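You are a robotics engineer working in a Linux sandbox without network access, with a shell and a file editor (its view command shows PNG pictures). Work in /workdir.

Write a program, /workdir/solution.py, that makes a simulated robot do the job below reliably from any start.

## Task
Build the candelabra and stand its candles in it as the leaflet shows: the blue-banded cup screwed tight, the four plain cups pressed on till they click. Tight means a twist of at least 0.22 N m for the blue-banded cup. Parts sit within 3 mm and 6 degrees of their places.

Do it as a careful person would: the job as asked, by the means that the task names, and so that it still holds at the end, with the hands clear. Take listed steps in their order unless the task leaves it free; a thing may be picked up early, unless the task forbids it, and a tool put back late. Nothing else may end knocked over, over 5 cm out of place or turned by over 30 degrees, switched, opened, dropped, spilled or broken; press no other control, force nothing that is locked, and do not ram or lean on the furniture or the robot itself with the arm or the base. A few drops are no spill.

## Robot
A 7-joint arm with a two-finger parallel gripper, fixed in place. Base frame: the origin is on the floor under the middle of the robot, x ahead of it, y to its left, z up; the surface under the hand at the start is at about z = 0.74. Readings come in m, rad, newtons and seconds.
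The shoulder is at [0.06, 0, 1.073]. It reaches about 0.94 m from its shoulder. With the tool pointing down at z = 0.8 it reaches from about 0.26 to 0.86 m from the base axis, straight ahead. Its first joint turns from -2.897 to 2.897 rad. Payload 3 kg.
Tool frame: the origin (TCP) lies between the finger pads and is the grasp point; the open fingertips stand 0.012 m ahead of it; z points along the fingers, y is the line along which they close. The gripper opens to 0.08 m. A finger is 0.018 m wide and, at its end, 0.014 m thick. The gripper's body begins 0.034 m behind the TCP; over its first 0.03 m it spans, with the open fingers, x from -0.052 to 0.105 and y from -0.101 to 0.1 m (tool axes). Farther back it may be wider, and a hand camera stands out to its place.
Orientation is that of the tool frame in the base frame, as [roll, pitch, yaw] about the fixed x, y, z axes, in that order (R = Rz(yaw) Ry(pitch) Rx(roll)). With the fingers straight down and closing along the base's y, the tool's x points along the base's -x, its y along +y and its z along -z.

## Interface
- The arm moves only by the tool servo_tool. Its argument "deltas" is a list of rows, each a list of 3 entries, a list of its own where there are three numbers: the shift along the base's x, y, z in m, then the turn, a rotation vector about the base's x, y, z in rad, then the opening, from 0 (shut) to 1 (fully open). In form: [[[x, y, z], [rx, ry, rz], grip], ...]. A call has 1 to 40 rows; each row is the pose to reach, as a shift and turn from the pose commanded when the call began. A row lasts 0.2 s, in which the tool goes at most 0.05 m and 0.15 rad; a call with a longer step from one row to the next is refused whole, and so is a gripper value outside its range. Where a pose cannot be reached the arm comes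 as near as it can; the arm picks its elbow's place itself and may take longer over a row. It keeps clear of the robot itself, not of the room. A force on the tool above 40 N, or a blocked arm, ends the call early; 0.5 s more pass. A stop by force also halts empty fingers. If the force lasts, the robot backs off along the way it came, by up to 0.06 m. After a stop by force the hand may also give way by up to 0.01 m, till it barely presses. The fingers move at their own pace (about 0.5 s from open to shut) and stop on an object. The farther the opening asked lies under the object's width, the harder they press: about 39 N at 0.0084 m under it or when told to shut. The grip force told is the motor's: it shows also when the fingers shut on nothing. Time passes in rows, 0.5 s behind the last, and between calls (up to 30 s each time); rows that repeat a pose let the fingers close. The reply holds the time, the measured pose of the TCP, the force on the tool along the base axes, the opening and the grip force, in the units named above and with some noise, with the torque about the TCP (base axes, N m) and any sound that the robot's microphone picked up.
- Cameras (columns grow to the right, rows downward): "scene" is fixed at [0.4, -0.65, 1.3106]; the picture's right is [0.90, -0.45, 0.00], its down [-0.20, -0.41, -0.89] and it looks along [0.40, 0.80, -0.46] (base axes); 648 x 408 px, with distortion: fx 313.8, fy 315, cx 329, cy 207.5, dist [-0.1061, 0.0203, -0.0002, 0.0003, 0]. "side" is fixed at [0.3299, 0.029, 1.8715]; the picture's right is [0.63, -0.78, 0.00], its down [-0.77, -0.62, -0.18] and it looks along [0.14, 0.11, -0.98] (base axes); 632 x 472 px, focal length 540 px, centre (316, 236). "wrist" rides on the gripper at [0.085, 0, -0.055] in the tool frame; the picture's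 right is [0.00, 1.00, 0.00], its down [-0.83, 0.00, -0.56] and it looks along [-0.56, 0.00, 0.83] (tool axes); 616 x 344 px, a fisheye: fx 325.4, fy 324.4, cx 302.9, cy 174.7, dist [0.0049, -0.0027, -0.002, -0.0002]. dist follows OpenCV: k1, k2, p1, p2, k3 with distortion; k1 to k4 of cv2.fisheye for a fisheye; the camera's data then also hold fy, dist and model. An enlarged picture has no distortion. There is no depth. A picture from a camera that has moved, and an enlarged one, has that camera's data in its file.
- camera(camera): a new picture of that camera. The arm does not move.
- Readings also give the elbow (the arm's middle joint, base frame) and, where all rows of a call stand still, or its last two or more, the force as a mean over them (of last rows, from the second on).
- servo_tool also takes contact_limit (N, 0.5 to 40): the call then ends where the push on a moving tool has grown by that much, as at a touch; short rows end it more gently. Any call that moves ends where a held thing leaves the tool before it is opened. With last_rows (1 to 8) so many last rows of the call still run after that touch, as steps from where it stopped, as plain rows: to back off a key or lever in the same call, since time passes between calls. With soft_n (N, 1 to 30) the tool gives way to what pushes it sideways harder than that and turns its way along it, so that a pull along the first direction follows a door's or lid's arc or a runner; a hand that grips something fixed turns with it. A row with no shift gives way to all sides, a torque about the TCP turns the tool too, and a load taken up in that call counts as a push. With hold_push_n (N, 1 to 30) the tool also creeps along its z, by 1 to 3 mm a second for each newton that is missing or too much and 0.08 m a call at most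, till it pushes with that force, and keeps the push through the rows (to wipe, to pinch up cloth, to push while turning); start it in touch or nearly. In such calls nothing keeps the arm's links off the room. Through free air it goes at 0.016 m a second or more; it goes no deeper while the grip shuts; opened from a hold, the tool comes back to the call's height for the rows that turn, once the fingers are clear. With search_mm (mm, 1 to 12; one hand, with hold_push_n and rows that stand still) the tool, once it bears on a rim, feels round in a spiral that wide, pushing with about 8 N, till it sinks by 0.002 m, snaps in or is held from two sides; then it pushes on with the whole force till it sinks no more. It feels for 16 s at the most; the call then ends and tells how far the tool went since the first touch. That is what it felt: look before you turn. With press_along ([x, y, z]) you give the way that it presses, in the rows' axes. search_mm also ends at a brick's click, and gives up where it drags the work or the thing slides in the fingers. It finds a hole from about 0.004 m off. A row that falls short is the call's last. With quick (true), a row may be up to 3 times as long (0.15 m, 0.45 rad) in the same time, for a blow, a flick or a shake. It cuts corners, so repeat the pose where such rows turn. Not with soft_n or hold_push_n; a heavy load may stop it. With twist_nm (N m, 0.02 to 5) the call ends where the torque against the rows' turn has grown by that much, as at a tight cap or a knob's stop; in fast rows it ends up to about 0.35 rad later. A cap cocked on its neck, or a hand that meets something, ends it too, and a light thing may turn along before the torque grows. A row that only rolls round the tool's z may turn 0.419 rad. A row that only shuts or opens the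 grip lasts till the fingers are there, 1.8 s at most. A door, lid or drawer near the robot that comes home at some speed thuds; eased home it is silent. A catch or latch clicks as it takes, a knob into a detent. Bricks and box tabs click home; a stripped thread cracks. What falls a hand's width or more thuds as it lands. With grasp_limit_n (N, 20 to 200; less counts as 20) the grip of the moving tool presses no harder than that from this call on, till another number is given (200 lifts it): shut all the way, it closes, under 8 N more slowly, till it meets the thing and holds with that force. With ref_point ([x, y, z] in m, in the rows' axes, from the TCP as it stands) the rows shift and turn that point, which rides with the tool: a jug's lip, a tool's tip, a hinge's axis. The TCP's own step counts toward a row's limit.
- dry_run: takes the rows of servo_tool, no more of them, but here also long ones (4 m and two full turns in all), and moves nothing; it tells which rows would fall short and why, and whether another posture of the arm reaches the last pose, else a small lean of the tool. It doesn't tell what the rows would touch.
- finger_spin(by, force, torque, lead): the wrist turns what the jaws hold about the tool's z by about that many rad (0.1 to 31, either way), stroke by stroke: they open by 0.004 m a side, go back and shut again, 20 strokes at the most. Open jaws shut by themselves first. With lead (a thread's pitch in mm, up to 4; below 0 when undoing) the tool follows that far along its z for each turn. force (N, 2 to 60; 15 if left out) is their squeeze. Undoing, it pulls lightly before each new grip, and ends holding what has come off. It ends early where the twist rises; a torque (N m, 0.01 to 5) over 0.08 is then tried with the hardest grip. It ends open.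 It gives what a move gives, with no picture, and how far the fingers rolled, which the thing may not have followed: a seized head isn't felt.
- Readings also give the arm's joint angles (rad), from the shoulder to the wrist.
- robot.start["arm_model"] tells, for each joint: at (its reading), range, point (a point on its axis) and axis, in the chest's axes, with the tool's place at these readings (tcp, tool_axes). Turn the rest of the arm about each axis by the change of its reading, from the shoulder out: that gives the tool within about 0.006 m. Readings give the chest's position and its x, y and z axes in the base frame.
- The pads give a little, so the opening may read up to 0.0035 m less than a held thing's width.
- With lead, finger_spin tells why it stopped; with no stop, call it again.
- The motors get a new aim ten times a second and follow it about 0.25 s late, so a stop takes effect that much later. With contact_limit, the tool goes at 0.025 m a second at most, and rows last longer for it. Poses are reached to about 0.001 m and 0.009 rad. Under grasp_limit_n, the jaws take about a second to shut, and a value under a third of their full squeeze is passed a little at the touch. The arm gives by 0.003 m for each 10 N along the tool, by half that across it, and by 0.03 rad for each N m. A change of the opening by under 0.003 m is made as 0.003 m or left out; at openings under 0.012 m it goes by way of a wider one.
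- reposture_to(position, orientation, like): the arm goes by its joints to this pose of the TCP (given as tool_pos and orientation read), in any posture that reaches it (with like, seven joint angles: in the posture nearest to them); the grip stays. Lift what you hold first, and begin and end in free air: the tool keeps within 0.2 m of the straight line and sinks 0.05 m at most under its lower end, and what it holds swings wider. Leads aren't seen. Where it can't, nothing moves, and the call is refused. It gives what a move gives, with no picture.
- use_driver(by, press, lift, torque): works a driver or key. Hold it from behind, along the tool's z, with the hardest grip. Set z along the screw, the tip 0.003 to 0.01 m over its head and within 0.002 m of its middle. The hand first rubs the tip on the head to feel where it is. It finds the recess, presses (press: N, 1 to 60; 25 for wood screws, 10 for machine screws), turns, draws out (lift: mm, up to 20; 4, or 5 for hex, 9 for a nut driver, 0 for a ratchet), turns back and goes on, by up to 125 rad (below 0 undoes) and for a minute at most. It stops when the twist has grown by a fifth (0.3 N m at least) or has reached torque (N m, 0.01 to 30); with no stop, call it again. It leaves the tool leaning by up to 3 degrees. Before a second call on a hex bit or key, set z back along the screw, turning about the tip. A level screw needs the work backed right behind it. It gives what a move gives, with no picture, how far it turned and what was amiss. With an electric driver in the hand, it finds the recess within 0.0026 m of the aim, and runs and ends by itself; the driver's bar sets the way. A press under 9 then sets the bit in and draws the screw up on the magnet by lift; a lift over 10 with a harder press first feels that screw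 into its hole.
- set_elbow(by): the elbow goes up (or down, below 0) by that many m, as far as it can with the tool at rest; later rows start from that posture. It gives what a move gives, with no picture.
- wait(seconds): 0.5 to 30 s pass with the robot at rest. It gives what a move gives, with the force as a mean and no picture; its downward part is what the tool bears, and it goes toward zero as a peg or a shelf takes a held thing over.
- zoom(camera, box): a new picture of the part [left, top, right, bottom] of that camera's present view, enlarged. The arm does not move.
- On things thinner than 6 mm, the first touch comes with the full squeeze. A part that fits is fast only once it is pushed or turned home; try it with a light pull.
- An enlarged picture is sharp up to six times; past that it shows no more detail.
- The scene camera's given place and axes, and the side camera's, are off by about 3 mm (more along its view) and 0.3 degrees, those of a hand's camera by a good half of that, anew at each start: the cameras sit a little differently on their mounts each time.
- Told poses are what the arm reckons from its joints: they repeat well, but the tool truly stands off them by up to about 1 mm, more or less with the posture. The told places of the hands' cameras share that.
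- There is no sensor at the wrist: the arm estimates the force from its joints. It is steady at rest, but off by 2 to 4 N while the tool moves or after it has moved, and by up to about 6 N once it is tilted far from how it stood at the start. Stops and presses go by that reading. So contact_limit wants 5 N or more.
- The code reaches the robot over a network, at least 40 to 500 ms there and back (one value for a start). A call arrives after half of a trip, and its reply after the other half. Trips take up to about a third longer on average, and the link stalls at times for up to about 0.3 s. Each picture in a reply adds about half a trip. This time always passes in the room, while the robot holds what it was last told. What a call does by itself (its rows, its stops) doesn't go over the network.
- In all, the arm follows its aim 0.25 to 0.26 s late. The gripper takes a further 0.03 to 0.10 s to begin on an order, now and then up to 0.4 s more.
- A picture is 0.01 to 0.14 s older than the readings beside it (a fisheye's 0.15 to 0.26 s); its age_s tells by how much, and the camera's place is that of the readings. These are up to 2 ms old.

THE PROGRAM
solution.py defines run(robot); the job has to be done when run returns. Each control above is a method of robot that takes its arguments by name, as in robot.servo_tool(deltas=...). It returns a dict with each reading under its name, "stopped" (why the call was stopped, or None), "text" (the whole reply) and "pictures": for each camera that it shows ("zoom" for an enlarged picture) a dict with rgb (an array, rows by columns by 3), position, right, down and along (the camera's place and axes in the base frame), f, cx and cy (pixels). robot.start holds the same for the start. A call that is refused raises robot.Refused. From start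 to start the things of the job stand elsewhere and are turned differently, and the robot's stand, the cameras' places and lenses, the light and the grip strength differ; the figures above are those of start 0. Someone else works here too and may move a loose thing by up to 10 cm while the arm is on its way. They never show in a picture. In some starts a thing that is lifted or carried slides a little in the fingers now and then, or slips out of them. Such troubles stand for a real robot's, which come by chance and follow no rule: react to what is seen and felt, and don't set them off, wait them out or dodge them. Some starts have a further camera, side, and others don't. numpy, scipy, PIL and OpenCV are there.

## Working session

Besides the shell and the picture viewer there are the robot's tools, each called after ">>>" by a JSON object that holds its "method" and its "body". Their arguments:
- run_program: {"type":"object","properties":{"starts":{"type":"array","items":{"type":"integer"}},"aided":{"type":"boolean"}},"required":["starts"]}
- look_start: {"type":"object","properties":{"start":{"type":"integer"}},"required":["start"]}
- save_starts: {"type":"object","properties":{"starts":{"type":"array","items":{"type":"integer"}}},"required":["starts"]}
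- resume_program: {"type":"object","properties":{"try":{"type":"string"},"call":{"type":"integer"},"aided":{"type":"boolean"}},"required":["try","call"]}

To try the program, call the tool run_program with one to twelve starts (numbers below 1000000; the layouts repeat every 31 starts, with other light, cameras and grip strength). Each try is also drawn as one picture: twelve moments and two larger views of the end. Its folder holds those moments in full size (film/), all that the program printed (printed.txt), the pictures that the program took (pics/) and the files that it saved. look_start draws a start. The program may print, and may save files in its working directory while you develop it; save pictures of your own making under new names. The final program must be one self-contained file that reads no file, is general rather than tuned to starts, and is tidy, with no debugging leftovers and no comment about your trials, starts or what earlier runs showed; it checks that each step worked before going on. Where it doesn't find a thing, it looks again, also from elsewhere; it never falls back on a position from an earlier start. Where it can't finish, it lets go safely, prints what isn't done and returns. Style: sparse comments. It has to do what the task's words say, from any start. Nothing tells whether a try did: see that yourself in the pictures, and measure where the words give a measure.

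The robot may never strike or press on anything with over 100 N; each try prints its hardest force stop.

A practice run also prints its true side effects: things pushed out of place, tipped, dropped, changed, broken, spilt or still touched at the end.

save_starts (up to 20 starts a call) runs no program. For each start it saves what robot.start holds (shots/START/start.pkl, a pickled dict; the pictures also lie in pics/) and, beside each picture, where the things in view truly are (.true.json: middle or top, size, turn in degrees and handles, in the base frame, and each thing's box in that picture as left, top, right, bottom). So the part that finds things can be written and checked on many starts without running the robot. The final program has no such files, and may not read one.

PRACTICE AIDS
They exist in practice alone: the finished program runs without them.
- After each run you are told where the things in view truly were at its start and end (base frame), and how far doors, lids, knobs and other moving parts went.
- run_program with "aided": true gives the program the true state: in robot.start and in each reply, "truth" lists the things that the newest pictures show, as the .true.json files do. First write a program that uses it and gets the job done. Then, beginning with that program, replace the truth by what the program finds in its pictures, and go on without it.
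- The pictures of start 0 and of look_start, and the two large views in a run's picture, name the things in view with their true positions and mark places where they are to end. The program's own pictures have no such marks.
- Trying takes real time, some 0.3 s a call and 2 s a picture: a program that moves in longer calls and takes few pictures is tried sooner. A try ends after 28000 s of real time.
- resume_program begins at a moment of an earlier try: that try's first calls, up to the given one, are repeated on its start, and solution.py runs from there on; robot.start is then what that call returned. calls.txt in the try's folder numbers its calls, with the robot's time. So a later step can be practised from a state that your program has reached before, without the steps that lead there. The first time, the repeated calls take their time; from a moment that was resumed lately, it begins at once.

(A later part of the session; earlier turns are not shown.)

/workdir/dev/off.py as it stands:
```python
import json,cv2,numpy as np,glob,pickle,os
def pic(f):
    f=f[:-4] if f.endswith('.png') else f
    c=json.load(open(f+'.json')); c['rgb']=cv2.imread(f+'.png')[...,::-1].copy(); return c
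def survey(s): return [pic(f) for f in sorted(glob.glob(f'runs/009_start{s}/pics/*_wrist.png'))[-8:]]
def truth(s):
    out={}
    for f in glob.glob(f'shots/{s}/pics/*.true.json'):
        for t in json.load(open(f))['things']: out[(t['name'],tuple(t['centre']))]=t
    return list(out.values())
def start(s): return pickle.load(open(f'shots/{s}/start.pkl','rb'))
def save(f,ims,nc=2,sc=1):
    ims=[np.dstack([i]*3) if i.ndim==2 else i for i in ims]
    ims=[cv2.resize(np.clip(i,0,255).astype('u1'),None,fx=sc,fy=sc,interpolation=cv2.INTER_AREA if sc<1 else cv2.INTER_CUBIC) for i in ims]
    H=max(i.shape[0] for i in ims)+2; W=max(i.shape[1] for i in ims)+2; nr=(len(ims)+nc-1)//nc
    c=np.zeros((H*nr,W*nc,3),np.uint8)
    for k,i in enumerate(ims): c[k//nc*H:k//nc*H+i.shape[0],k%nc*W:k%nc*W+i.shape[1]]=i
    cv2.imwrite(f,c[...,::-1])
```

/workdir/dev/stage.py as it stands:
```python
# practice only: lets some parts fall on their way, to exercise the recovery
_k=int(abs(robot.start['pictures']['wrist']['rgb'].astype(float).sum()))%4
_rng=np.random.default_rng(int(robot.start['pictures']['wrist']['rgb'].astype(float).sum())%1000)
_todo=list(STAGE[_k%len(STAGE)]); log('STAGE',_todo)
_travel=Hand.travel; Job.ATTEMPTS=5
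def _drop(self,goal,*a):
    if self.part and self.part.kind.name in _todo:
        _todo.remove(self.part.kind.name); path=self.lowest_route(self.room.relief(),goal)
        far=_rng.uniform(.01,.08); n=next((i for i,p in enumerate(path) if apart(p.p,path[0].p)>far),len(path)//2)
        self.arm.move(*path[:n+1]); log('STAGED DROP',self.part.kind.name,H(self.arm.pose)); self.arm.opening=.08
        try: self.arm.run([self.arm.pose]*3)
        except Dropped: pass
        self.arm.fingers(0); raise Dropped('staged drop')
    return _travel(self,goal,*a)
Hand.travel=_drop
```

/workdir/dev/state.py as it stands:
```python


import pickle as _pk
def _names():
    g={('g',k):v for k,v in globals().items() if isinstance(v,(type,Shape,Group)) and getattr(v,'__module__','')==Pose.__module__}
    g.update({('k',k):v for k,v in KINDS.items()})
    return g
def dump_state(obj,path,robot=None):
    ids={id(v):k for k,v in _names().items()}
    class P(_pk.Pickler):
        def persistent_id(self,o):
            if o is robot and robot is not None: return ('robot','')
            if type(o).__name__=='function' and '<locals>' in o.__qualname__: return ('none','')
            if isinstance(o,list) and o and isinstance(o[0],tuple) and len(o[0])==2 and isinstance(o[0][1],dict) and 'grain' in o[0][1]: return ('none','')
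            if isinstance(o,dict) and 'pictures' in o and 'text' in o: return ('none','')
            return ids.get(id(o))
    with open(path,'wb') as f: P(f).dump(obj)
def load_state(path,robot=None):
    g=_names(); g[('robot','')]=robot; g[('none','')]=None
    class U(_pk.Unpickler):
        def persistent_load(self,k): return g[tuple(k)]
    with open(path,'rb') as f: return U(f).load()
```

```bash
cd /workdir && cat src/h_survey.py src/c_parts.py
```

```text
def looseness(part, rise=MM):
    """How a part at rest may differ from its pose."""
    if 5 * DEG < part.pose.lean < 175 * DEG:
        across = np.cross(UP, part.pose.axis)
        return freedom(np.eye(3) * 5 * MM, unit([across, np.cross(part.pose.axis, across)]) * 8 * DEG)
    turns = [UP * 8 * DEG] if part.kind.model is BRANCH else np.eye(3)[:2] * DEG
    return freedom(np.diag([5 * MM, 5 * MM, rise]), turns)


def bore(view, centre):
    """The ball's pose at centre. Its axis is the one about which its pattern repeats seven times."""
    axes, spots, toward = on_sphere(4000)[2000:], on_sphere(1000), unit(view.eye - centre)
    spots = spots[spots @ toward > 0.4]

    def likeness(angle):
        twins = spots @ turn(axes * angle)
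        a, b = (lookup(view.tones, *view.project(centre + d * GLOBE.radius))[..., 2] for d in (spots, twins))
        a, b = (np.tanh((light - np.median(a)) / (a.std() + 0.05)) for light in (a, b))
        both = (twins @ toward > 0.4) * (np.abs(axes @ spots.T) < 0.95)
        return (a * b * both).sum(1) / np.sqrt((a * a * both).sum(1) * (b * b * both).sum(1) + 100)

    scores = likeness(2 * np.pi / 7) - np.maximum(likeness(np.pi / 7), 0)
    axis = axes[scores.argmax()]
    R = turn(UP * heading(axis)) @ turn([0, np.arccos(axis[2]) * (axis[2] < 0.97), 0])
    return Match(Pose(centre - R[:, 2] * BALL.height / 2, R), scores.max())


def find_ball(view, centre, spread):
    starts = scan(view, GLOBE, [Pose(centre - UP * GLOBE.radius)], spread)
    globes = [refine([view], GLOBE, start, freedom(np.diag([5, 5, 1]) * MM)) for start in starts]
    matches = [bore(view, globe.pose.along(GLOBE.radius)) for globe in globes if globe.score > 0.4]
    return max(matches, key=lambda m: m.score, default=Match(Pose(centre), 0.0))


def has_colour(view, part, tone):
    """Whether what the view shows inside the part's outline is of its kind's colours."""
    u, v = view.project(part.surface)
    inside, mask = view.inside(u, v), np.zeros(view.rgb.shape[:2], bool)
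    mask[v[inside].astype(int), u[inside].astype(int)] = True
    gap = 1.5 * MM / view.pixel(part.centre)
    mask = ~grown(~grown(mask, gap), 1.4 * gap)
    if not mask.any():
        return False
    tones, glare = view.tones[mask] - tone, (view.rgb[mask].max(1) > 248).mean() > 0.2
    brass, blue = (tones[:, 1] - 0.9 * tones[:, 0] > 0.2).mean(), (tones[:, 1] < -0.08).mean()
    (red, yellow), light = np.median(tones[:, :2], axis=0), np.percentile(tones[:, 2], 90)
    painted = blue > 0.04 or part.kind.model is PAN and not part.upright
    return dict(brass=brass > (0.45 if part.kind.model is BRANCH else 0.8) and blue < 0.08,
                banded=brass > 0.2 and blue > 0.15,
                china=brass < 0.12 and painted and (glare or abs(red) < 0.1 and light > -0.4),
                blue=red < -0.09 and yellow < -0.15,
                cream=brass < 0.1 and blue < 0.3 and (glare or 0.03 < yellow < 0.2 and red < 0.15))[part.kind.colour]


class Room:
    """What is on the table: loose parts, parts already built in, and a height map of all else."""
    SAFE = 0.42

    def __init__(self, arm, camera):
        self.arm, self.camera = arm, camera
        self.loose, self.built, self.strangers = [], [], []
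        self.table = self.plan = self.fixed = self.wood = self.top = None
        self.sector = np.array([-63, 117]) * DEG
        self.surveys = 0

    def relief(self, *without, extra=()):
        return Relief(self, [part.surface for part in self.loose + self.built if part not in without] + list(extra))

    def hover(self, poses, costs=0):
        """Goes, high over everything, to the cheapest of the poses that is well in reach."""
        q, slack = self.arm.chain.solve(poses)
        order = np.argsort(np.where(slack > 0.03, costs - np.minimum(slack, 0.2), np.inf), kind="stable")
        return any(slack[i] > 0.03 and self.arm.reposture(poses[i], q[i]) for i in order[:4])

    def sweep(self, table):
        """Pictures straight down from two arcs round the robot."""
        views, shoulder = [], self.arm.chain.shoulder
        angles = np.arange(self.sector[0], self.sector[1] + DEG, 18 * DEG) + (0, 6, -6)[self.surveys % 3] * DEG
        for reach, facings, arc in ((0.45, (90, 0, -90), angles), (0.75, (165, 195, -110), angles[:0:-1] - 9 * DEG)):
            for angle in arc:
                point = at_height(shoulder + reach * level(angle), table)
                if self.hover([self.camera.aimed(point, 0.56, angle + facing * DEG) for facing in facings]):
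                    views.append(self.camera.wide())
        return views

    def zoom_on(self, point, radius, other_than=None):
        """An enlarged slanting picture of a place, taken from high up and from where little hides it."""
        facings = heading(point - self.arm.chain.shoulder) + np.roll([20, 90, -50, 150, 190, -110], -self.surveys) * DEG
        poses = [self.camera.aimed(point, (self.table + 0.52 - point[2]) / np.cos(slant), facing, slant)
                 for slant in np.array([28, 15, 38, 46]) * DEG for facing in facings]
        rays = unit([pose.point(self.camera.mount.p) - point for pose in poses])
        hiding = self.relief().within(point + rays[:, None] * np.arange(0.08, 0.35, 0.01)[:, None])[2]
        costs = np.repeat([0, 0.2], len(poses) // 2) + 0.03 * hiding
        if other_than:
            costs += 5 * np.maximum(rays @ unit(other_than.eye - point) - 0.85, 0)
        return self.camera.close(point, radius) if self.hover(poses, costs) else None

    def guesses(self, kind, place, lean):
        """Poses that a part with its middle near place may have."""
        on_wood = int(self.plan.at(grown(self.wood, 4 * (kind.model is CANDLE and lean == 0)), place))
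        if lean == 0:
            yaws = np.arange(0, 90, 3) if kind.model is BRANCH else [0]
            return [Pose(at_height(place, self.table + kind.perch[on_wood] * MM), turn(UP * a * DEG)) for a in yaws]
        return [resting(kind, place, self.table + 8 * MM * on_wood, lean * DEG, toward * DEG)
                for toward in range(0, 360, 15 if lean < 180 else 360)]

    def matches(self, view, place, kind, lean, spread):
        if kind.model is BALL:
            return [find_ball(view, at_height(place, self.table + 17 * MM), spread)]
        starts = scan(view, kind.model, self.guesses(kind, place, lean), spread)
        return [refine([view], kind.model, start, looseness(Part(kind, start), 3 * MM)) for start in starts]

    def recognise(self, view, place, kinds, spread):
        """The part of one of these kinds that the view shows near place, if any."""
        best, merit = None, 0.0
        for kind in kinds:
            for lean in kind.rests + kind.propped * bool(self.surveys or "cup" in kind.name):
                needless = kind.model is BALL or merit and kind.model is CANDLE
                if merit > 0.25 and lean in kind.propped or lean and needless:
                    continue
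                least = kind.least + 0.04 * (lean in kind.propped)
                for match in self.matches(view, place, kind, lean, 0.045 if kind.model is CANDLE and lean else spread):
                    if match.score - least > merit and has_colour(view, Part(kind, match.pose), self.plan.tone):
                        best, merit = Part(kind, match.pose), match.score - least
        if best:
            ray = best.centre - view.eye
            sunk = self.table - best.surface[:, 2].min()
            best.pose = best.pose.shifted(ray / ray[2] * max(sunk, 0))
        return best

    def confirm(self, part, view):
        """Checks a find, and how high it lies, with a picture from another side."""
        model, ray = part.kind.model, unit(view.eye - part.centre)
        other = self.zoom_on(part.centre, np.hypot(model.radius, model.height / 2) + 25 * MM, view)
        if not other:
            return part
        ways = [ray, unit(np.cross(ray, other.eye - part.centre)) / 10]
        match = locate([other, view], model, [part.pose], looseness(part, 5 * MM), 30 * MM, ways)
        return Part(part.kind, match.pose) if match.score > part.kind.least - 0.08 else None

    def identify(self, place, kinds, spread=18 * MM):
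        size = max(max(kind.model.radius, kind.model.height * 0.6) for kind in kinds)
        view = self.zoom_on(at_height(place, self.table + min(size * 0.6, 0.05)), size + spread + 2 * MM)
        part = view and self.recognise(view, place, kinds, spread)
        if part and part.kind.model is not BALL and (self.surveys or part.lying and part.kind.model is CANDLE):
            return self.confirm(part, view)
        return part

    def vacant(self, place):
        return all(apart(place, part.centre) > 12 * MM for part in self.loose + self.built)

    def add(self, part):
        """Takes a part into the stock, unless it is known already."""
        new = bool(part) and self.vacant(part.centre)
        self.loose += [part] * new
        return new

    def find_again(self, lost):
        """Looks for a part at, or below, the place where it was last."""
        self.arm.rise_to(self.table + self.SAFE)
        return any(self.add(self.identify(at_height(lost.centre, 0), [lost.kind], spread)) for spread in (0.018, 0.045))

    def footprint(self, part, margin):
        mask = np.zeros(self.fixed.shape, bool)
        mask[self.plan.cells(part.surface)] = True
        return grown(ndimage.binary_fill_holes(mask), margin / Plan.CELL)

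    def candidates(self, place, radius, brass):
        """The kinds of part that a patch of that size and colour can be."""
        ring = np.array([[level((a + 90 * k) * DEG) for k in range(4)] for a in range(0, 90, 2)])
        share = self.plan.at(brass, place + ring * radius * 0.7).mean()
        if radius > 40 * MM:
            return [KINDS["foot"]] if share > 0.3 else []
        spokes = self.plan.at(grown(self.fixed > 10 * MM, 3), place + np.multiply.outer([0.035, 0.055, 0.075], ring))
        sizes = {"stem": (15, 40), "pan": (18, 40), "ball": (11, 26), "plain cup": (7, 26), "blue-banded cup": (9, 26),
                 "collar": (7, 26), "blue candle": (0, 18), "cream candle": (0, 18)}
        if spokes.mean((0, 2)).max() > 0.9:
            sizes = {"branch": (9, 40), **sizes}
        shares = dict(brass=(0.2, 1), banded=(0, 0.95))
        return [KINDS[name] for name, (low, high) in sizes.items() if low * MM <= radius <= high * MM
                and np.clip(share, *shares.get(KINDS[name].colour, (0, 0.4))) == share]

    def survey(self, missing=()):
        """Looks over the whole table and takes stock; farther and more closely if some kinds of part are missing."""
        guess = self.table or self.arm.robot.start["tool_pos"][2] - 0.295
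        self.arm.rise_to(guess + self.SAFE)
        self.arm.fingers(Arm.OPEN)
        if missing:
            self.sector[0] = -117 * DEG
        self.chart(self.sweep(guess), guess)
        self.take_stock(missing)
        self.surveys += 1

    def chart(self, views, guess):
        self.plan = plan = Plan(views, self.arm.chain.shoulder)
        self.table = self.table or plan.table_level(guess, views)
        self.fixed, self.wood = plan.heights(self.table), plan.boards(self.table + 8 * MM)
        self.top = plan.table_top(self.table)

    def patches(self, mask):
        """The places and radii of a mask's patches, the largest first, leaving out parts as they become known."""
        plan, known = self.plan, []
        mask = mask & grown(self.top, 5) & (plan.distances(self.arm.chain.shoulder) < 0.97)
        while True:
            for part in self.built[:1] + self.loose:
                if part not in known:
                    known.append(part)
                    mask &= ~self.footprint(part, 7 * MM)
            depth = ndimage.distance_transform_edt(mask) * Plan.CELL
            depth *= (depth > 7 * MM) | (self.fixed > 70 * MM)
            if not depth.any():
                return
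            cell = np.unravel_index((cv2.blur(depth, (3, 3)) * (depth > 0)).argmax(), depth.shape)
            yield plan.place(cell), depth[cell]
            unexplained = all(part in known for part in self.loose)
            mask &= ~grown(plan.spot(cell), depth[cell] / Plan.CELL + 2 * unexplained)

    def take_stock(self, missing):
        earlier, self.loose = self.loose, []
        brass = self.plan.share("brass", self.table + 16 * MM)
        things = (self.fixed > 10 * MM) | (brass > 0.7)
        broad = grown(~grown(~things, 11), 16) & ~grown(~grown(brass < 0.3, 2), 3)
        for mask in (things & ~broad | (brass > 0.7), brass > 0.55):
            for place, radius in self.patches(mask):
                likely = self.candidates(place, radius, brass)
                kinds = likely * all(apart(place, other) > 0.01 for other in self.strangers)
                kinds += [k for k in missing if k not in kinds and (k in likely or 7 * MM < radius < 50 * MM)]
                part = next((p for p in earlier if apart(p.centre, place) < 9 * MM and p not in self.loose), None)
                if not part and kinds:
                    part = self.identify(place, kinds)
                if not self.add(part):
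                    self.strangers.append(place)
        for part in earlier:
            if self.vacant(part.centre):
                self.find_again(part)
        self.leave_only_fixtures()

    def leave_only_fixtures(self):
        """Takes the known parts out of the height map, and puts in the wooden holders and their pegs."""
        board = self.wood & grown(~grown(~self.wood, 18), 28)
        brass = np.max([self.plan.share("brass", self.table + h * MM) for h in (12, 16, 20)], axis=0)
        pegs = board & (brass > 0.25)
        for part in self.loose + self.built:
            self.fixed[self.footprint(part, 8 * MM)] = 0
            pegs &= ~self.footprint(part, 4 * MM)
            if part.kind.model is PAN and self.plan.at(board, part.centre):
                pegs |= self.plan.spot(self.plan.cells(part.centre))
        pale = self.wood | grown(~grown(self.fixed < 0.12, 5), 25)
        empty = (self.plan.votes("plain", self.table + 8 * MM) > 1)
        self.fixed *= large_patches((self.fixed > 0) & (pale | ~empty), 8)
        self.fixed = np.maximum(self.fixed, np.select([grown(pegs, 1), board, self.wood], [26 * MM, 8 * MM, 25 * MM]))

    def clearings(self, part, count=5):
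        """The freest places of the table within easy reach, away from the candelabra."""
        reach = self.plan.distances(self.arm.chain.shoulder)
        free = self.top & (self.fixed == 0) & (self.plan.distances(self.built[0].centre) > 0.125)
        for other in self.loose:
            if other is not part:
                free &= ~self.footprint(other, 0)
        room = ndimage.distance_transform_edt(free) * Plan.CELL * (reach > 0.3) * (reach < 0.75)
        places = []
        while len(places) < count and room.max() > 30 * MM:
            places.append(self.plan.place(np.unravel_index(room.argmax(), room.shape)))
            room *= self.plan.distances(places[-1]) > 0.06
        return places


CUP_FOOT = [(0, 10), (4.2, 10), (4.2, 1), (5.2, 0), (9.4, 0), (9.3, 3), (7.9, 6), (8.4, 11), (13.7, 17)]
CUP_MOUTH = [(14.1, 35), (15.5, 36.7), (15.5, 38), (12.5, 38), (11.3, 35), (11.3, 18), (0, 18)]

FOOT = Shape([(0, 0), (62.8, 0), (62.8, 4.5), (40, 11), (20, 20.5), (20, 26), (0, 26)], rings=(2,))
ROD = Shape([(0, 0), (3.8, 0), (3.8, 175), (4, 175.3), (4, 186.6), (3, 189), (0, 189)], rings=(5,), seen=(175.2, 190))
STEM = Shape([(4.6, 1.5), (6, 0), (17.8, 0), (17.8, 3), (18.8, 10.5), (21.5, 19.5), (26.1, 37.3), (28, 47),
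              (26.5, 54), (23.6, 59.2), (18.9, 63.3), (13, 66.3), (13, 70), (6, 70), (4.6, 68.5), (4.6, 1.5)],
             rings=(2, 12, 13, 14))
COLLAR = Shape([(4.4, 1.2), (5.6, 0), (16, 0), (16, 4), (13, 7), (16, 10), (16, 14), (5.6, 14), (4.4, 12.8),
                (4.4, 1.2)], rings=(6, 7, 8))
HUB = Shape([(4.4, 1.2), (5.6, 0), (13, 0), (13, 30), (5.6, 30), (4.4, 28.8), (4.4, 1.2)], rings=(3, 4, 5))
SEAT = Shape([(0, 14), (4, 14), (11.8, 17), (12, 20), (4, 20), (4, 32.5), (2.8, 35), (0, 35)],
             rings=(3, 6), seen=(16, 36))
BALL = Shape([(4.6, 1.6), (6.2, 0), (10, 0.6), (14, 3.7), (17.2, 9), (18.4, 16), (17.2, 23), (14, 28.3),
              (10, 31.4), (6.2, 32), (4.6, 30.3), (4.6, 1.6)], rings=(10,))
GLOBE = Shape([(18.4 * np.sin(a), 18.4 - 18.4 * np.cos(a)) for a in np.linspace(0, np.pi, 25)])
PAN = Shape([(4.6, 0), (12, 0), (27.5, 7), (27.7, 10), (20, 6.3), (4.6, 4.5), (4.6, 0)], rings=(3, 4))
CUP = Shape(CUP_FOOT + CUP_MOUTH, rings=(4, 8, 11, 12))
BLUE_CUP = Shape(CUP_FOOT + [(17.7, 18.8), (17.9, 31), (14, 31)] + CUP_MOUTH, rings=(4, 14, 15))
BARE_CANDLE = Shape([(0, 0), (10.5, 0), (10.5, 85.7), (3, 100), (0, 100)])
CANDLE = Shape(BARE_CANDLE.section / MM, seen=(22, 101))
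PEG = Shape([(0, 20), (4, 20), (4, 32.5), (2.8, 35), (0, 35)], rings=(3,), seen=(25, 36))
ARM_KNOT = Shape([(0, 0), (5, 0), (5, 32), (0, 32)])
ARM_ENDS = [88 * level(k * 90 * DEG) for k in range(4)]
BRANCH = Group((HUB, (0, 0, 0)), *((SEAT, end) for end in ARM_ENDS))
BRANCH.surface = np.vstack([BRANCH.surface] + [ARM_KNOT.surface[::3] + (end * share - 15 * UP) * MM
                                               for end in ARM_ENDS for share in np.arange(0.15, 0.9, 0.06)])
STAND = Group((FOOT, (0, 0, 0)), (ROD, (0, 0, 0)))


class Kind(NamedTuple):
    """least: the share of its outline that has to show.
    grip: where the pads take it, above its bottom, and span: its width there, in mm.
    tilts: of the hand that fits it, in degrees, like the leans at which it stays put (rests) or may be propped.
    perch: its bottom's height on the table and on its wooden holder, in mm."""
    name: str
    model: Shape
    colour: str
    least: float
    grip: float = 0
    span: float = 0
    tilts: tuple = (0, 12, -12, 22, -22)
    rests: tuple = (0,)
    propped: tuple = ()
    perch: tuple = (0, 8)


KINDS = {kind.name: kind for kind in (
    Kind("foot", STAND, "brass", 0.42),
    Kind("stem", STEM, "china", 0.55, 46, 56, (-39,), (0, 78, 180), (62, 95)),
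    Kind("collar", COLLAR, "brass", 0.6, 12, 32, (-39,), (0, 90), (16, 34, 70)),
    Kind("branch", BRANCH, "brass", 0.42, 24, 26, (0,), perch=(15, 23)),
    Kind("ball", BALL, "china", 0.4, 17, 37, rests=(0, 90)),
    Kind("pan", PAN, "china", 0.65, 8.5, 55.5, rests=(0, 180), propped=(14, 30, 150, 166), perch=(0, 20)),
    Kind("blue-banded cup", BLUE_CUP, "banded", 0.52, 25, 36, (0,), (0, 66, 90, 180), (76, 100, 55, 115)),
    Kind("plain cup", CUP, "brass", 0.58, 24, 30, rests=(0, 87.5, 180), propped=(76, 100, 55, 115)),
    Kind("blue candle", CANDLE, "blue", 0.7, 77, 21, rests=(0, 90), propped=(72, 108), perch=(0, 6)),
    Kind("cream candle", CANDLE, "cream", 0.75, 77, 21, rests=(0, 90), propped=(72, 108), perch=(0, 6)))}


class Part:
    def __init__(self, kind, pose):
        self.kind, self.pose = kind, pose

    @property
    def centre(self):
        return self.pose.along(self.kind.model.height / 2)

    @property
    def surface(self):
        return self.pose.point(self.kind.model.surface)

    @property
    def upright(self):
        return self.pose.lean < 25 * DEG

    @property
    def lying(self):
        return 25 * DEG <= self.pose.lean <= 155 * DEG

    @property
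    def flat(self):
        """Whether its widest part lies right on the ground, like an overturned pan's."""
        return self.kind.model is PAN and self.pose.lean > 155 * DEG

    @property
    def rest(self):
        """The nearest lean at which it stays put on the table."""
        return min(self.kind.rests, key=lambda lean: abs(lean * DEG - self.pose.lean))


def resting(kind, place, support, lean, toward):
    """The pose of a part that rests on the level support with its middle over place."""
    R = turn(UP * toward) @ turn([0, lean, 0])
    pose = Pose(place - R[:, 2] * kind.model.height / 2, R)
    return pose.shifted(UP * (support - pose.point(kind.model.surface)[:, 2].min()))
```

```bash
cd /workdir && cat dev/dbg.py && cat dev/lg.sh
```

```text
exec(open('/workdir/dev/state.py').read())
import os,time,traceback
_run=run
def run(robot):
    global refine
    np.set_printoptions(precision=1,suppress=True,linewidth=200)
    T0=time.time(); LOG=open('log.txt','w'); S=dict(n=0,t=0,k=0,truth=[]); os.makedirs('fits',exist_ok=True)
    def log(*a): print('[%d t%.0f]'%(S['n'],S['t']),*a,file=LOG,flush=True)
    class Proxy:
        start=robot.start; Refused=robot.Refused
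        def __getattr__(s,name):
            def call(**k):
                S['n']+=1
                try: r=getattr(robot,name)(**k)
                except robot.Refused as e: log('REFUSED',name,str(e)[:200]); raise
                if 'grip_force' in r: S['r']=r
                S['t']=r.get('time',S['t']); S['truth']=r.get('truth') or S['truth']
                odd=[l for l in r['text'].split('\n') if not l.startswith(('stops so far','hardest press','joints allow','time','tool_pos','orient','contact_f','torque','width','grip_f','joint a','elbow','chest','mean f','truth')) and l.strip()]
                if name not in('camera','zoom') and (r['stopped'] or odd or 'hold_push_n' in k): log('  <%s>'%name,' | '.join(odd).replace("the force on the tool changed by as much as was asked; the commanded pose now lies on the row's line, as far along as the tool got",'touch')[:260],'F',np.array(r['contact_force']),'z%.1f w%.1f'%(r['tool_pos'][2]*1e3-740,r['width']*1e3),np.array(r['joint angles']) if name=='finger_spin' or 'reach' in r['text'] or 'leant' in r['text'] else '')
                return r
            return call
    proxy=Proxy()
    def P(p): return '(%.1f %.1f %.1f) lean %.1f@%.0f'%(*(p.p*1e3-[0,0,740]),p.lean/DEG,heading(p.axis)/DEG)
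    def H(p): return '(%.1f %.1f %.1f) f%.0f t%.0f'%(*(p.p*1e3-[0,0,740]),heading(-p.R[:,0])/DEG,np.arcsin(-p.R[2,0])/DEG)
    def snap(tag,view,model,pose,score):
        k=400/max(view.rgb.shape[:2]); im=cv2.resize(np.clip(view.rgb,0,255).astype('u1'),None,fx=k,fy=k,interpolation=cv2.INTER_AREA)
        for a,b in zip(*view.project(view.outline(model,pose,1.2*MM)[0])): cv2.circle(im,(int((a+.5)*k),int((b+.5)*k)),0,(255,0,0),-1)
        cv2.putText(im,'%d %s %.2f'%(S['n'],tag,score),(3,16),0,.55,(0,0,0),3); cv2.putText(im,'%d %s %.2f'%(S['n'],tag,score),(3,16),0,.55,(0,255,0),1)
        cv2.imwrite('fits/%04d_%s.jpg'%(S['n'],tag),im[...,::-1])
    fits=[]; r0=refine
    def refine(views,model,pose,*a):
        m=r0(views,model,pose,*a); fits.append((m.score,views[0],model,m.pose)); del fits[:-12]; return m
    def wrap_(cls,name,before=None,after=None,fit=False):
        f=getattr(cls,name)
        def g(self,*a,**k):
            pre=before(self,*a) if before else None
            if fit: fits.clear()
            try: r=f(self,*a,**k)
            except Exception as e:
                if fit and fits: b=max(fits,key=lambda x:x[0]); snap(name+'FAIL',*b[1:],b[0]); log(name,'failed; best %.2f'%b[0])
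                raise
            b=None
            if fit and fits:
                b=max([x for x in fits if x[1] is fits[-1][1]],key=lambda x:x[0]); snap(name,*b[1:],b[0])
            if after: after(self,r,pre,b and b[0],*a)
            return r
        g.__name__=name; setattr(cls,name,g)
    wrap_(Hand,'sight',lambda s,part,*a:part.pose,lambda s,r,pre,sc,part,*a:log('sight',part.kind.name,'%.2f'%(sc or 0),r and P(r),r and (r.p-pre.p)*1e3),True)
    wrap_(Hand,'review',lambda s:s.hold,lambda s,r,pre,sc:log('review %.2f'%sc,'d',(s.hold.p-pre.p)*1e3,'turn',np.cross(pre.axis,s.hold.axis)/DEG,'w%.1f'%(s.arm.width*1e3)),True)
    wrap_(Job,'find_seat',lambda s,slot,*a:s.seat(slot),lambda s,r,pre,sc,slot,*a:log('seat %.2f'%sc,P(s.seat(slot)),(s.seat(slot).p-pre.p)*1e3),True)
    wrap_(Room,'find_again',None,lambda s,r,pre,sc,lost:log('find_again',r,r and P(s.loose[-1].pose)),True)
    wrap_(Job,'follow_foot',lambda s:s.foot.pose,lambda s,r,pre,sc:log('follow_foot',sc,(s.foot.pose.p-pre.p)*1e3),True)
    wrap_(Hand,'grasp',None,lambda s,r,pre,sc,part,*a:log('GRASP',part.kind.name,H(s.arm.pose),'w%.1f %.0fN'%(s.arm.width*1e3,S['r']['grip_force']),'q',s.arm.q))
    wrap_(Hand,'release',lambda s,*a:log('RELEASE',H(s.arm.pose),'part',P(s.arm.pose@s.hold),'w%.1f'%(s.arm.width*1e3),'q',s.arm.q))
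    wrap_(Job,'lower',lambda s,slot:log('lower from',P(s.arm.pose@s.hand.hold)),lambda s,r,pre,sc,slot:log('lowered',r,'%.1f'%(s.above_seat(slot)*1e3),P(s.arm.pose@s.hand.hold),'F',np.array(S['r']['contact_force'])))
    def surveyed(s,*a):
        from collections import Counter
        log('SURVEY table %.4f'%s.table,dict(Counter(p.kind.name for p in s.loose)),'cpu %.0f'%time.process_time())
        for p in s.loose:
            if 'cup' in p.kind.name: log('   ',p.kind.name,P(p.pose))
        im=cv2.applyColorMap((np.sqrt(np.clip(s.fixed,0,.32)/.32)*255).astype('u1'),cv2.COLORMAP_TURBO); im[(s.fixed==0)&s.top]=110
        for p in s.loose+s.built: im[s.plan.cells(p.surface)]=255
        cv2.imwrite('fits/%04d_map.png'%S['n'],im[100:500,120:520][::-1])
    wrap_(Room,'survey',None,surveyed)
    def check(s,r,pre,sc,step,*a):
        log('== done',step.__name__,s.done[-1] if s.done else 'table %.1f'%(s.room.table*1e3),'real %.0f cpu %.0f'%(time.time()-T0,time.process_time())); dump_state(s,'state_%04d.pkl'%S['n'],proxy)
    wrap_(Job,'persist',None,check)
    wrap_(Arm,'fingers',None,lambda s,r,pre,sc,o:o==0 and log('shut w%.1f'%(s.width*1e3)))
    def recover(s,*a): log('RECOVER',a,'w%.1f'%(s.arm.width*1e3),H(s.arm.pose))
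    def sunk(s,r,pre,sc,relief,goal):
        S['pred']=s.arm.q
        if not r:
            q,sl=s.arm.chain.solve([goal],s.arm.q,7); pl=s.arm.chain.solve([goal])[0]; log('TWISTED',bool(s.part),s.arm.q,q[0],pl[0],'%.2f'%sl[0],relief.arm_within(q)[:,0],relief.arm_within(pl)[:,0])
    wrap_(Hand,'can_sink',None,sunk)
    def travelled(s,r,pre,sc,goal,*a):
        ch=s.arm.chain; b=lambda q:ch.balls(q)[0,2]; q=s.arm.q[None]
        d=np.linalg.norm(b(q)-b(ch.solve([goal],S.get('pred',q[0]),7)[0]))*1e3; e=np.linalg.norm(b(q)-b(ch.solve([goal])[0]))*1e3
        if min(d,e)>15: log('hub off predicted %.0f planned %.0f'%(d,e),s.arm.q)
    wrap_(Hand,'travel',None,travelled)
    wrap_(Job,'recover',recover)
    wrap_(Job,'set_aside',lambda s,part,*a:log('SET_ASIDE',part.kind.name,P(part.pose)))
    wrap_(Hand,'take',lambda s,part,tilts,*a:tilts or log('PINCH'))
    wrap_(Job,'follow_arms',lambda s:s.placed[BRANCH_SLOT].pose,lambda s,r,pre,sc:log('follow_arms %.1f'%(heading(pre.R.T@s.placed[BRANCH_SLOT].pose.R[:,0])/DEG)))
    import builtins
    def pr(*a):
        if isinstance(a[-1],Exception) and not isinstance(a[-1],Trouble): log(traceback.format_exc())
        log('PRINT',*a); builtins.print('[%d]'%S['n'],*a)
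    globals()['print_']=pr
    try:
        how=open('/workdir/dev/resume.txt').read().split()
        if how[:1]==['stage']:
            exec('STAGE='+repr(eval(how[1]))+'\n'+open('/workdir/dev/stage.py').read(),dict(globals(),**locals())); _run(proxy)
        elif how[:1]==['script']:
            job=Job(proxy); exec(open(how[1]).read(),dict(globals(),**locals()))
        elif how:
            job=load_state(how[0],proxy); S['n']=int(how[0][-8:-4]); job.arm.note(proxy.wait(seconds=.5)); job.arm.opening=job.arm.width
            if len(how)>1: exec(open(how[1]).read(),dict(globals(),**locals()))
            else: resume(job)
        else: _run(proxy)
    except Exception as e:
        log(traceback.format_exc()); builtins.print('STOP',S['n'],repr(e),traceback.format_exc().split('\n')[-5:-2])
def prepare(job):
    job.faults=(Trouble,job.arm.robot.Refused,ValueError,IndexError)
    n=len(job.done)+(len(job.done)<19 and job.placed.get(LEAFLET[len(job.done)]) is not None); job.done=LEAFLET[:n]; return n
def resume(job):
    n=prepare(job)
    if not n: job.persist(job.make_room)
    while job.undone(): job.persist(job.go_on)
    job.persist(job.look_over); job.leave()
#!/bin/sh
# lg.sh RUN from to : log lines by call number
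awk -v a=${2:-0} -v b=${3:-99999} '{n=substr($1,2)+0} /^\[/ && n>=a && n<=b' /workdir/runs/$1/log.txt | grep -v "> stops so far: [0-9]*, the hardest at [0-9]* N F " | sed 's/ | hardest press of base, trunk or arm so far: [0-9]* N//; s/stops so far: [0-9]*, the hardest at [0-9]* N | //' | grep -v "hardest press" | grep -v '^\[[0-9]* t[0-9]*\]     ' | cut -c1-${W:-210}
```

```bash
cd /workdir && ls runs | tail -8 && cat dev/fk.py && cat dev/stage.py && cat dev/ld.py
```

```text
038_start16
038_start17
038_start18
038_start19
039_start104
039_start135
039_start42
039_start73
exec(open('dev/ld.py').read()); exec(open('dev/state.py').read())
class Fake:
    Refused=KeyError
    def __init__(s,st):
        s.start=st; s.ch=Chain(st); s.q=np.array(st['joint angles']); s.w=.08; s.t=0; s.calls=0
        s.pose=Pose(np.array(st['tool_pos']),Rotation.from_euler('xyz',st['orientation']).as_matrix()); s.shut=False
    def reply(s,text=''):
        s.calls+=1
        return {'tool_pos':s.pose.p,'orientation':Rotation.from_matrix(s.pose.R).as_euler('xyz'),'width':s.w,'joint angles':s.q,'stopped':None,'text':text}
    def servo_tool(s,deltas,**o):
        p0=s.pose; last=p0; text='click' if 'hold_push_n' in o else ''
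        for d,r,g in deltas:
            p=Pose(p0.p+d,turn(r)@p0.R)
            assert np.linalg.norm(p.p-last.p)<.05 and np.linalg.norm(turn_between(last.R,p.R))<.15
            last=p; s.t+=.2
        for d,r,g in deltas[::-4][::-1]:
            p=Pose(p0.p+d,turn(r)@p0.R); q,sl=s.ch.solve([p],s.q,14); s.q=q[0]
            if np.linalg.norm(s.ch.forward(q)[0][0]-p.p)>.004: print('   !! unreachable',p.p,s.q)
        s.pose=last; s.w=g*.08 or (s.w if s.shut else girth(s.kind,s.last["g"].hold)); s.shut=not g; return s.reply(text)
    def reposture_to(s,position,orientation,like):
        print('{repost}',end=' '); s.pose=Pose(np.array(position),Rotation.from_euler('xyz',orientation).as_matrix()); s.q=np.array(like)
    def wait(s,seconds): return s.reply()
    def finger_spin(s,**k): return s.reply('rose to the torque')
for spec in sys.argv[1:]:
    t0=time.time(); run,call,count=(spec.split(',')+['0','19'])[:3]; S=int(run.split('start')[1]); old=job_of(run,int(call))
    rb=Fake(start(S)); job=Job(rb); room=old.room; room.arm,room.camera=job.arm,job.camera
    job.room=job.hand.room=room; hand=job.hand; job.foot,job.placed,job.fast=old.foot,old.placed,old.fast
    n=len([1 for sl,p in old.placed.items() if p]); job.done=LEAFLET[:n]; job.placed={sl:p for sl,p in zip(LEAFLET,old.placed.values())}
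    for p in room.loose+room.built: p.kind=KINDS[p.kind.name]
    if S==11 and not n: room.loose.append(Part(KINDS['stem'],Pose(np.array([.915,.267,.74])))); room.fixed[room.footprint(room.loose[-1],.012)]=0
    room.find_again=lambda p:room.add(p); job.follow_arms=lambda:None
    job.arm.rise_to(1.15)
    hand.sight=lambda part,*a:part.pose; hand.review=lambda:None; job.camera.close=lambda *a:None
    locate=lambda v,m,poses,*a:Match(poses[0],1)
    def desc(p): return '(%d,%d,%d) f%d t%d'%(*(p.p*1e3-[0,0,740]),heading(-p.R[:,0])/DEG,np.arcsin(-p.R[2,0])/DEG)
    g0=hand.grasp; r0=hand.release; b0=hand.best_grip; p0=job.placing; last={}
    def bg(*a): last['g']=b0(*a); return last['g']
    def grasp(part,*a):
        rb.span=None; rb.kind=part.kind; rb.last=last; g0(part,*a); print('%-7s lean%3d'%(part.kind.name[:7],part.pose.lean/DEG),desc(job.arm.pose),'c%.0f'%last['g'].cost,end=' -> ')
    def release(*a): print(desc(job.arm.pose),'[%.0fs]'%(time.time()-t0)); return r0(*a)
    hand.grasp=grasp; hand.release=release; hand.best_grip=bg
    c0=Relief.crowding; t1=hand.travel; cs=[]
    def crowding(self,*a): cs.append(c0(self,*a)); return cs[-1]
    def travel(goal,*a):
        cs.clear(); t1(goal,*a)
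        if min(cs,default=1): print('{crowd %d}'%min(cs,default=-1),end=' ')
    Relief.crowding=crowding; hand.travel=travel
    print('== start',S)
    try:
        if not n: job.make_room(0)
        for slot in LEAFLET[n:n+int(count)]: job.fit(slot,0); job.done.append(slot)
    except Trouble as e: print('TROUBLE',e)
    Relief.crowding=c0
    print('sim %.0f calls %d'%(rb.t,rb.calls))
# practice only: lets some parts fall on their way, to exercise the recovery
_k=int(abs(robot.start['pictures']['wrist']['rgb'].astype(float).sum()))%4
_rng=np.random.default_rng(int(robot.start['pictures']['wrist']['rgb'].astype(float).sum())%1000)
_todo=list(STAGE[_k%len(STAGE)]); log('STAGE',_todo)
_travel=Hand.travel; Job.ATTEMPTS=5
def _drop(self,goal,*a):
    if self.part and self.part.kind.name in _todo:
        _todo.remove(self.part.kind.name); path=self.lowest_route(self.room.relief(),goal)
        far=_rng.uniform(.01,.08); n=next((i for i,p in enumerate(path) if apart(p.p,path[0].p)>far),len(path)//2)
        self.arm.move(*path[:n+1]); log('STAGED DROP',self.part.kind.name,H(self.arm.pose)); self.arm.opening=.08
        try: self.arm.run([self.arm.pose]*3)
        except Dropped: pass
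        self.arm.fingers(0); raise Dropped('staged drop')
    return _travel(self,goal,*a)
Hand.travel=_drop
class Refused(Exception): pass
import sys,time; sys.path.insert(0,'dev')
from off import *
exec(''.join(open(f).read() for f in sorted(glob.glob('src/*.py'))))
np.set_printoptions(precision=2,suppress=True,linewidth=170)
def rig(s):
    class Rb: start=start(s); Refused=ValueError
    arm=Arm(Rb); return arm,Camera(arm)
def load(run,s):
    d=pickle.load(open(f'runs/{run}_start{s}/sv.pkl','rb')); arm,cam=rig(s); base=arm.robot.start['pictures']['wrist']; vs=[]
    cam.mount=Pose(*d['mount'])
    for rgb,c,t in d['views']:
        arm.pose=Pose(*t); told=arm.pose@cam.MOUNT; cam.errors=[]
        vs.append(cam.view(dict(base,rgb=rgb,position=told.p,right=told.R[:,0],down=told.R[:,1],along=told.R[:,2])))
    return arm,cam,vs
def col(H): return cv2.applyColorMap((np.sqrt(np.clip(H,0,.32)/.32)*255).astype('u1'),cv2.COLORMAP_TURBO)[...,::-1]
def replay(run,s):
    arm,cam=rig(s); fs=sorted(glob.glob(f'runs/{run}_start{s}/pics/*.png'))
    def view(f):
        p=pic(f); told=Pose(np.array(p['position']),np.array([p[k] for k in('right','down','along')]).T)
        arm.pose=told@cam.MOUNT.inverse(); cam.errors=[]; return cam.view(p)
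    zs=[f for f in fs if 'zoom' in f]; ws=[f for f in fs if 'wrist' in f][1:]
    it=iter(zs[:2]); cam.close=lambda *a:view(next(it)); cam.calibrate()
    return arm,cam,[view(f) for f in ws],[view(f) for f in zs[2:]]
def overlay(v,model,pose,sc=1,im=None,c=(255,0,0)):
    im=cv2.resize(np.clip(v.rgb,0,255).astype('u1'),None,fx=sc,fy=sc) if im is None else im
    X=v.outline(model,pose,1.5*MM)[0]
    for a,b in zip(*v.project(X)): cv2.circle(im,(int((a+.5)*sc),int((b+.5)*sc)),0,c,-1)
    return im
def text(im,t,y=12): cv2.putText(im,t,(2,y),0,.4,(0,0,0),2); cv2.putText(im,t,(2,y),0,.4,(0,255,0),1); return im
def shots(run):
    calls=[int(l.split()[0]) for l in open(f'runs/{run}/calls.txt') if l.split()[-1] in('zoom','camera')]
    fs=sorted([f for f in glob.glob(f'runs/{run}/pics/*.png') if not os.path.basename(f).startswith('000')],key=lambda f:int(os.path.basename(f).split('_')[0]))
    assert len(calls)==len(fs),(len(calls),len(fs)); return dict(zip(calls,fs))
exec(open('dev/state.py').read())
def job_of(run,call=None):
    fs=sorted(glob.glob(f'runs/{run}/state_*.pkl')); f=[x for x in fs if call is None or int(x[-8:-4])<=call] or fs
    return load_state(f[-1] if call else f[0])
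def view_of(job,f,width=None):
    p=pic(f); cam=job.camera; told=Pose(np.array(p['position']),np.array([p[k] for k in('right','down','along')]).T)
    e=np.median(cam.errors,axis=0); job.arm.pose=Pose(told.p+e[:3],turn(e[3:])@told.R)@cam.MOUNT.inverse()
    if width: job.arm.width=width
    return cam.view(p)
```

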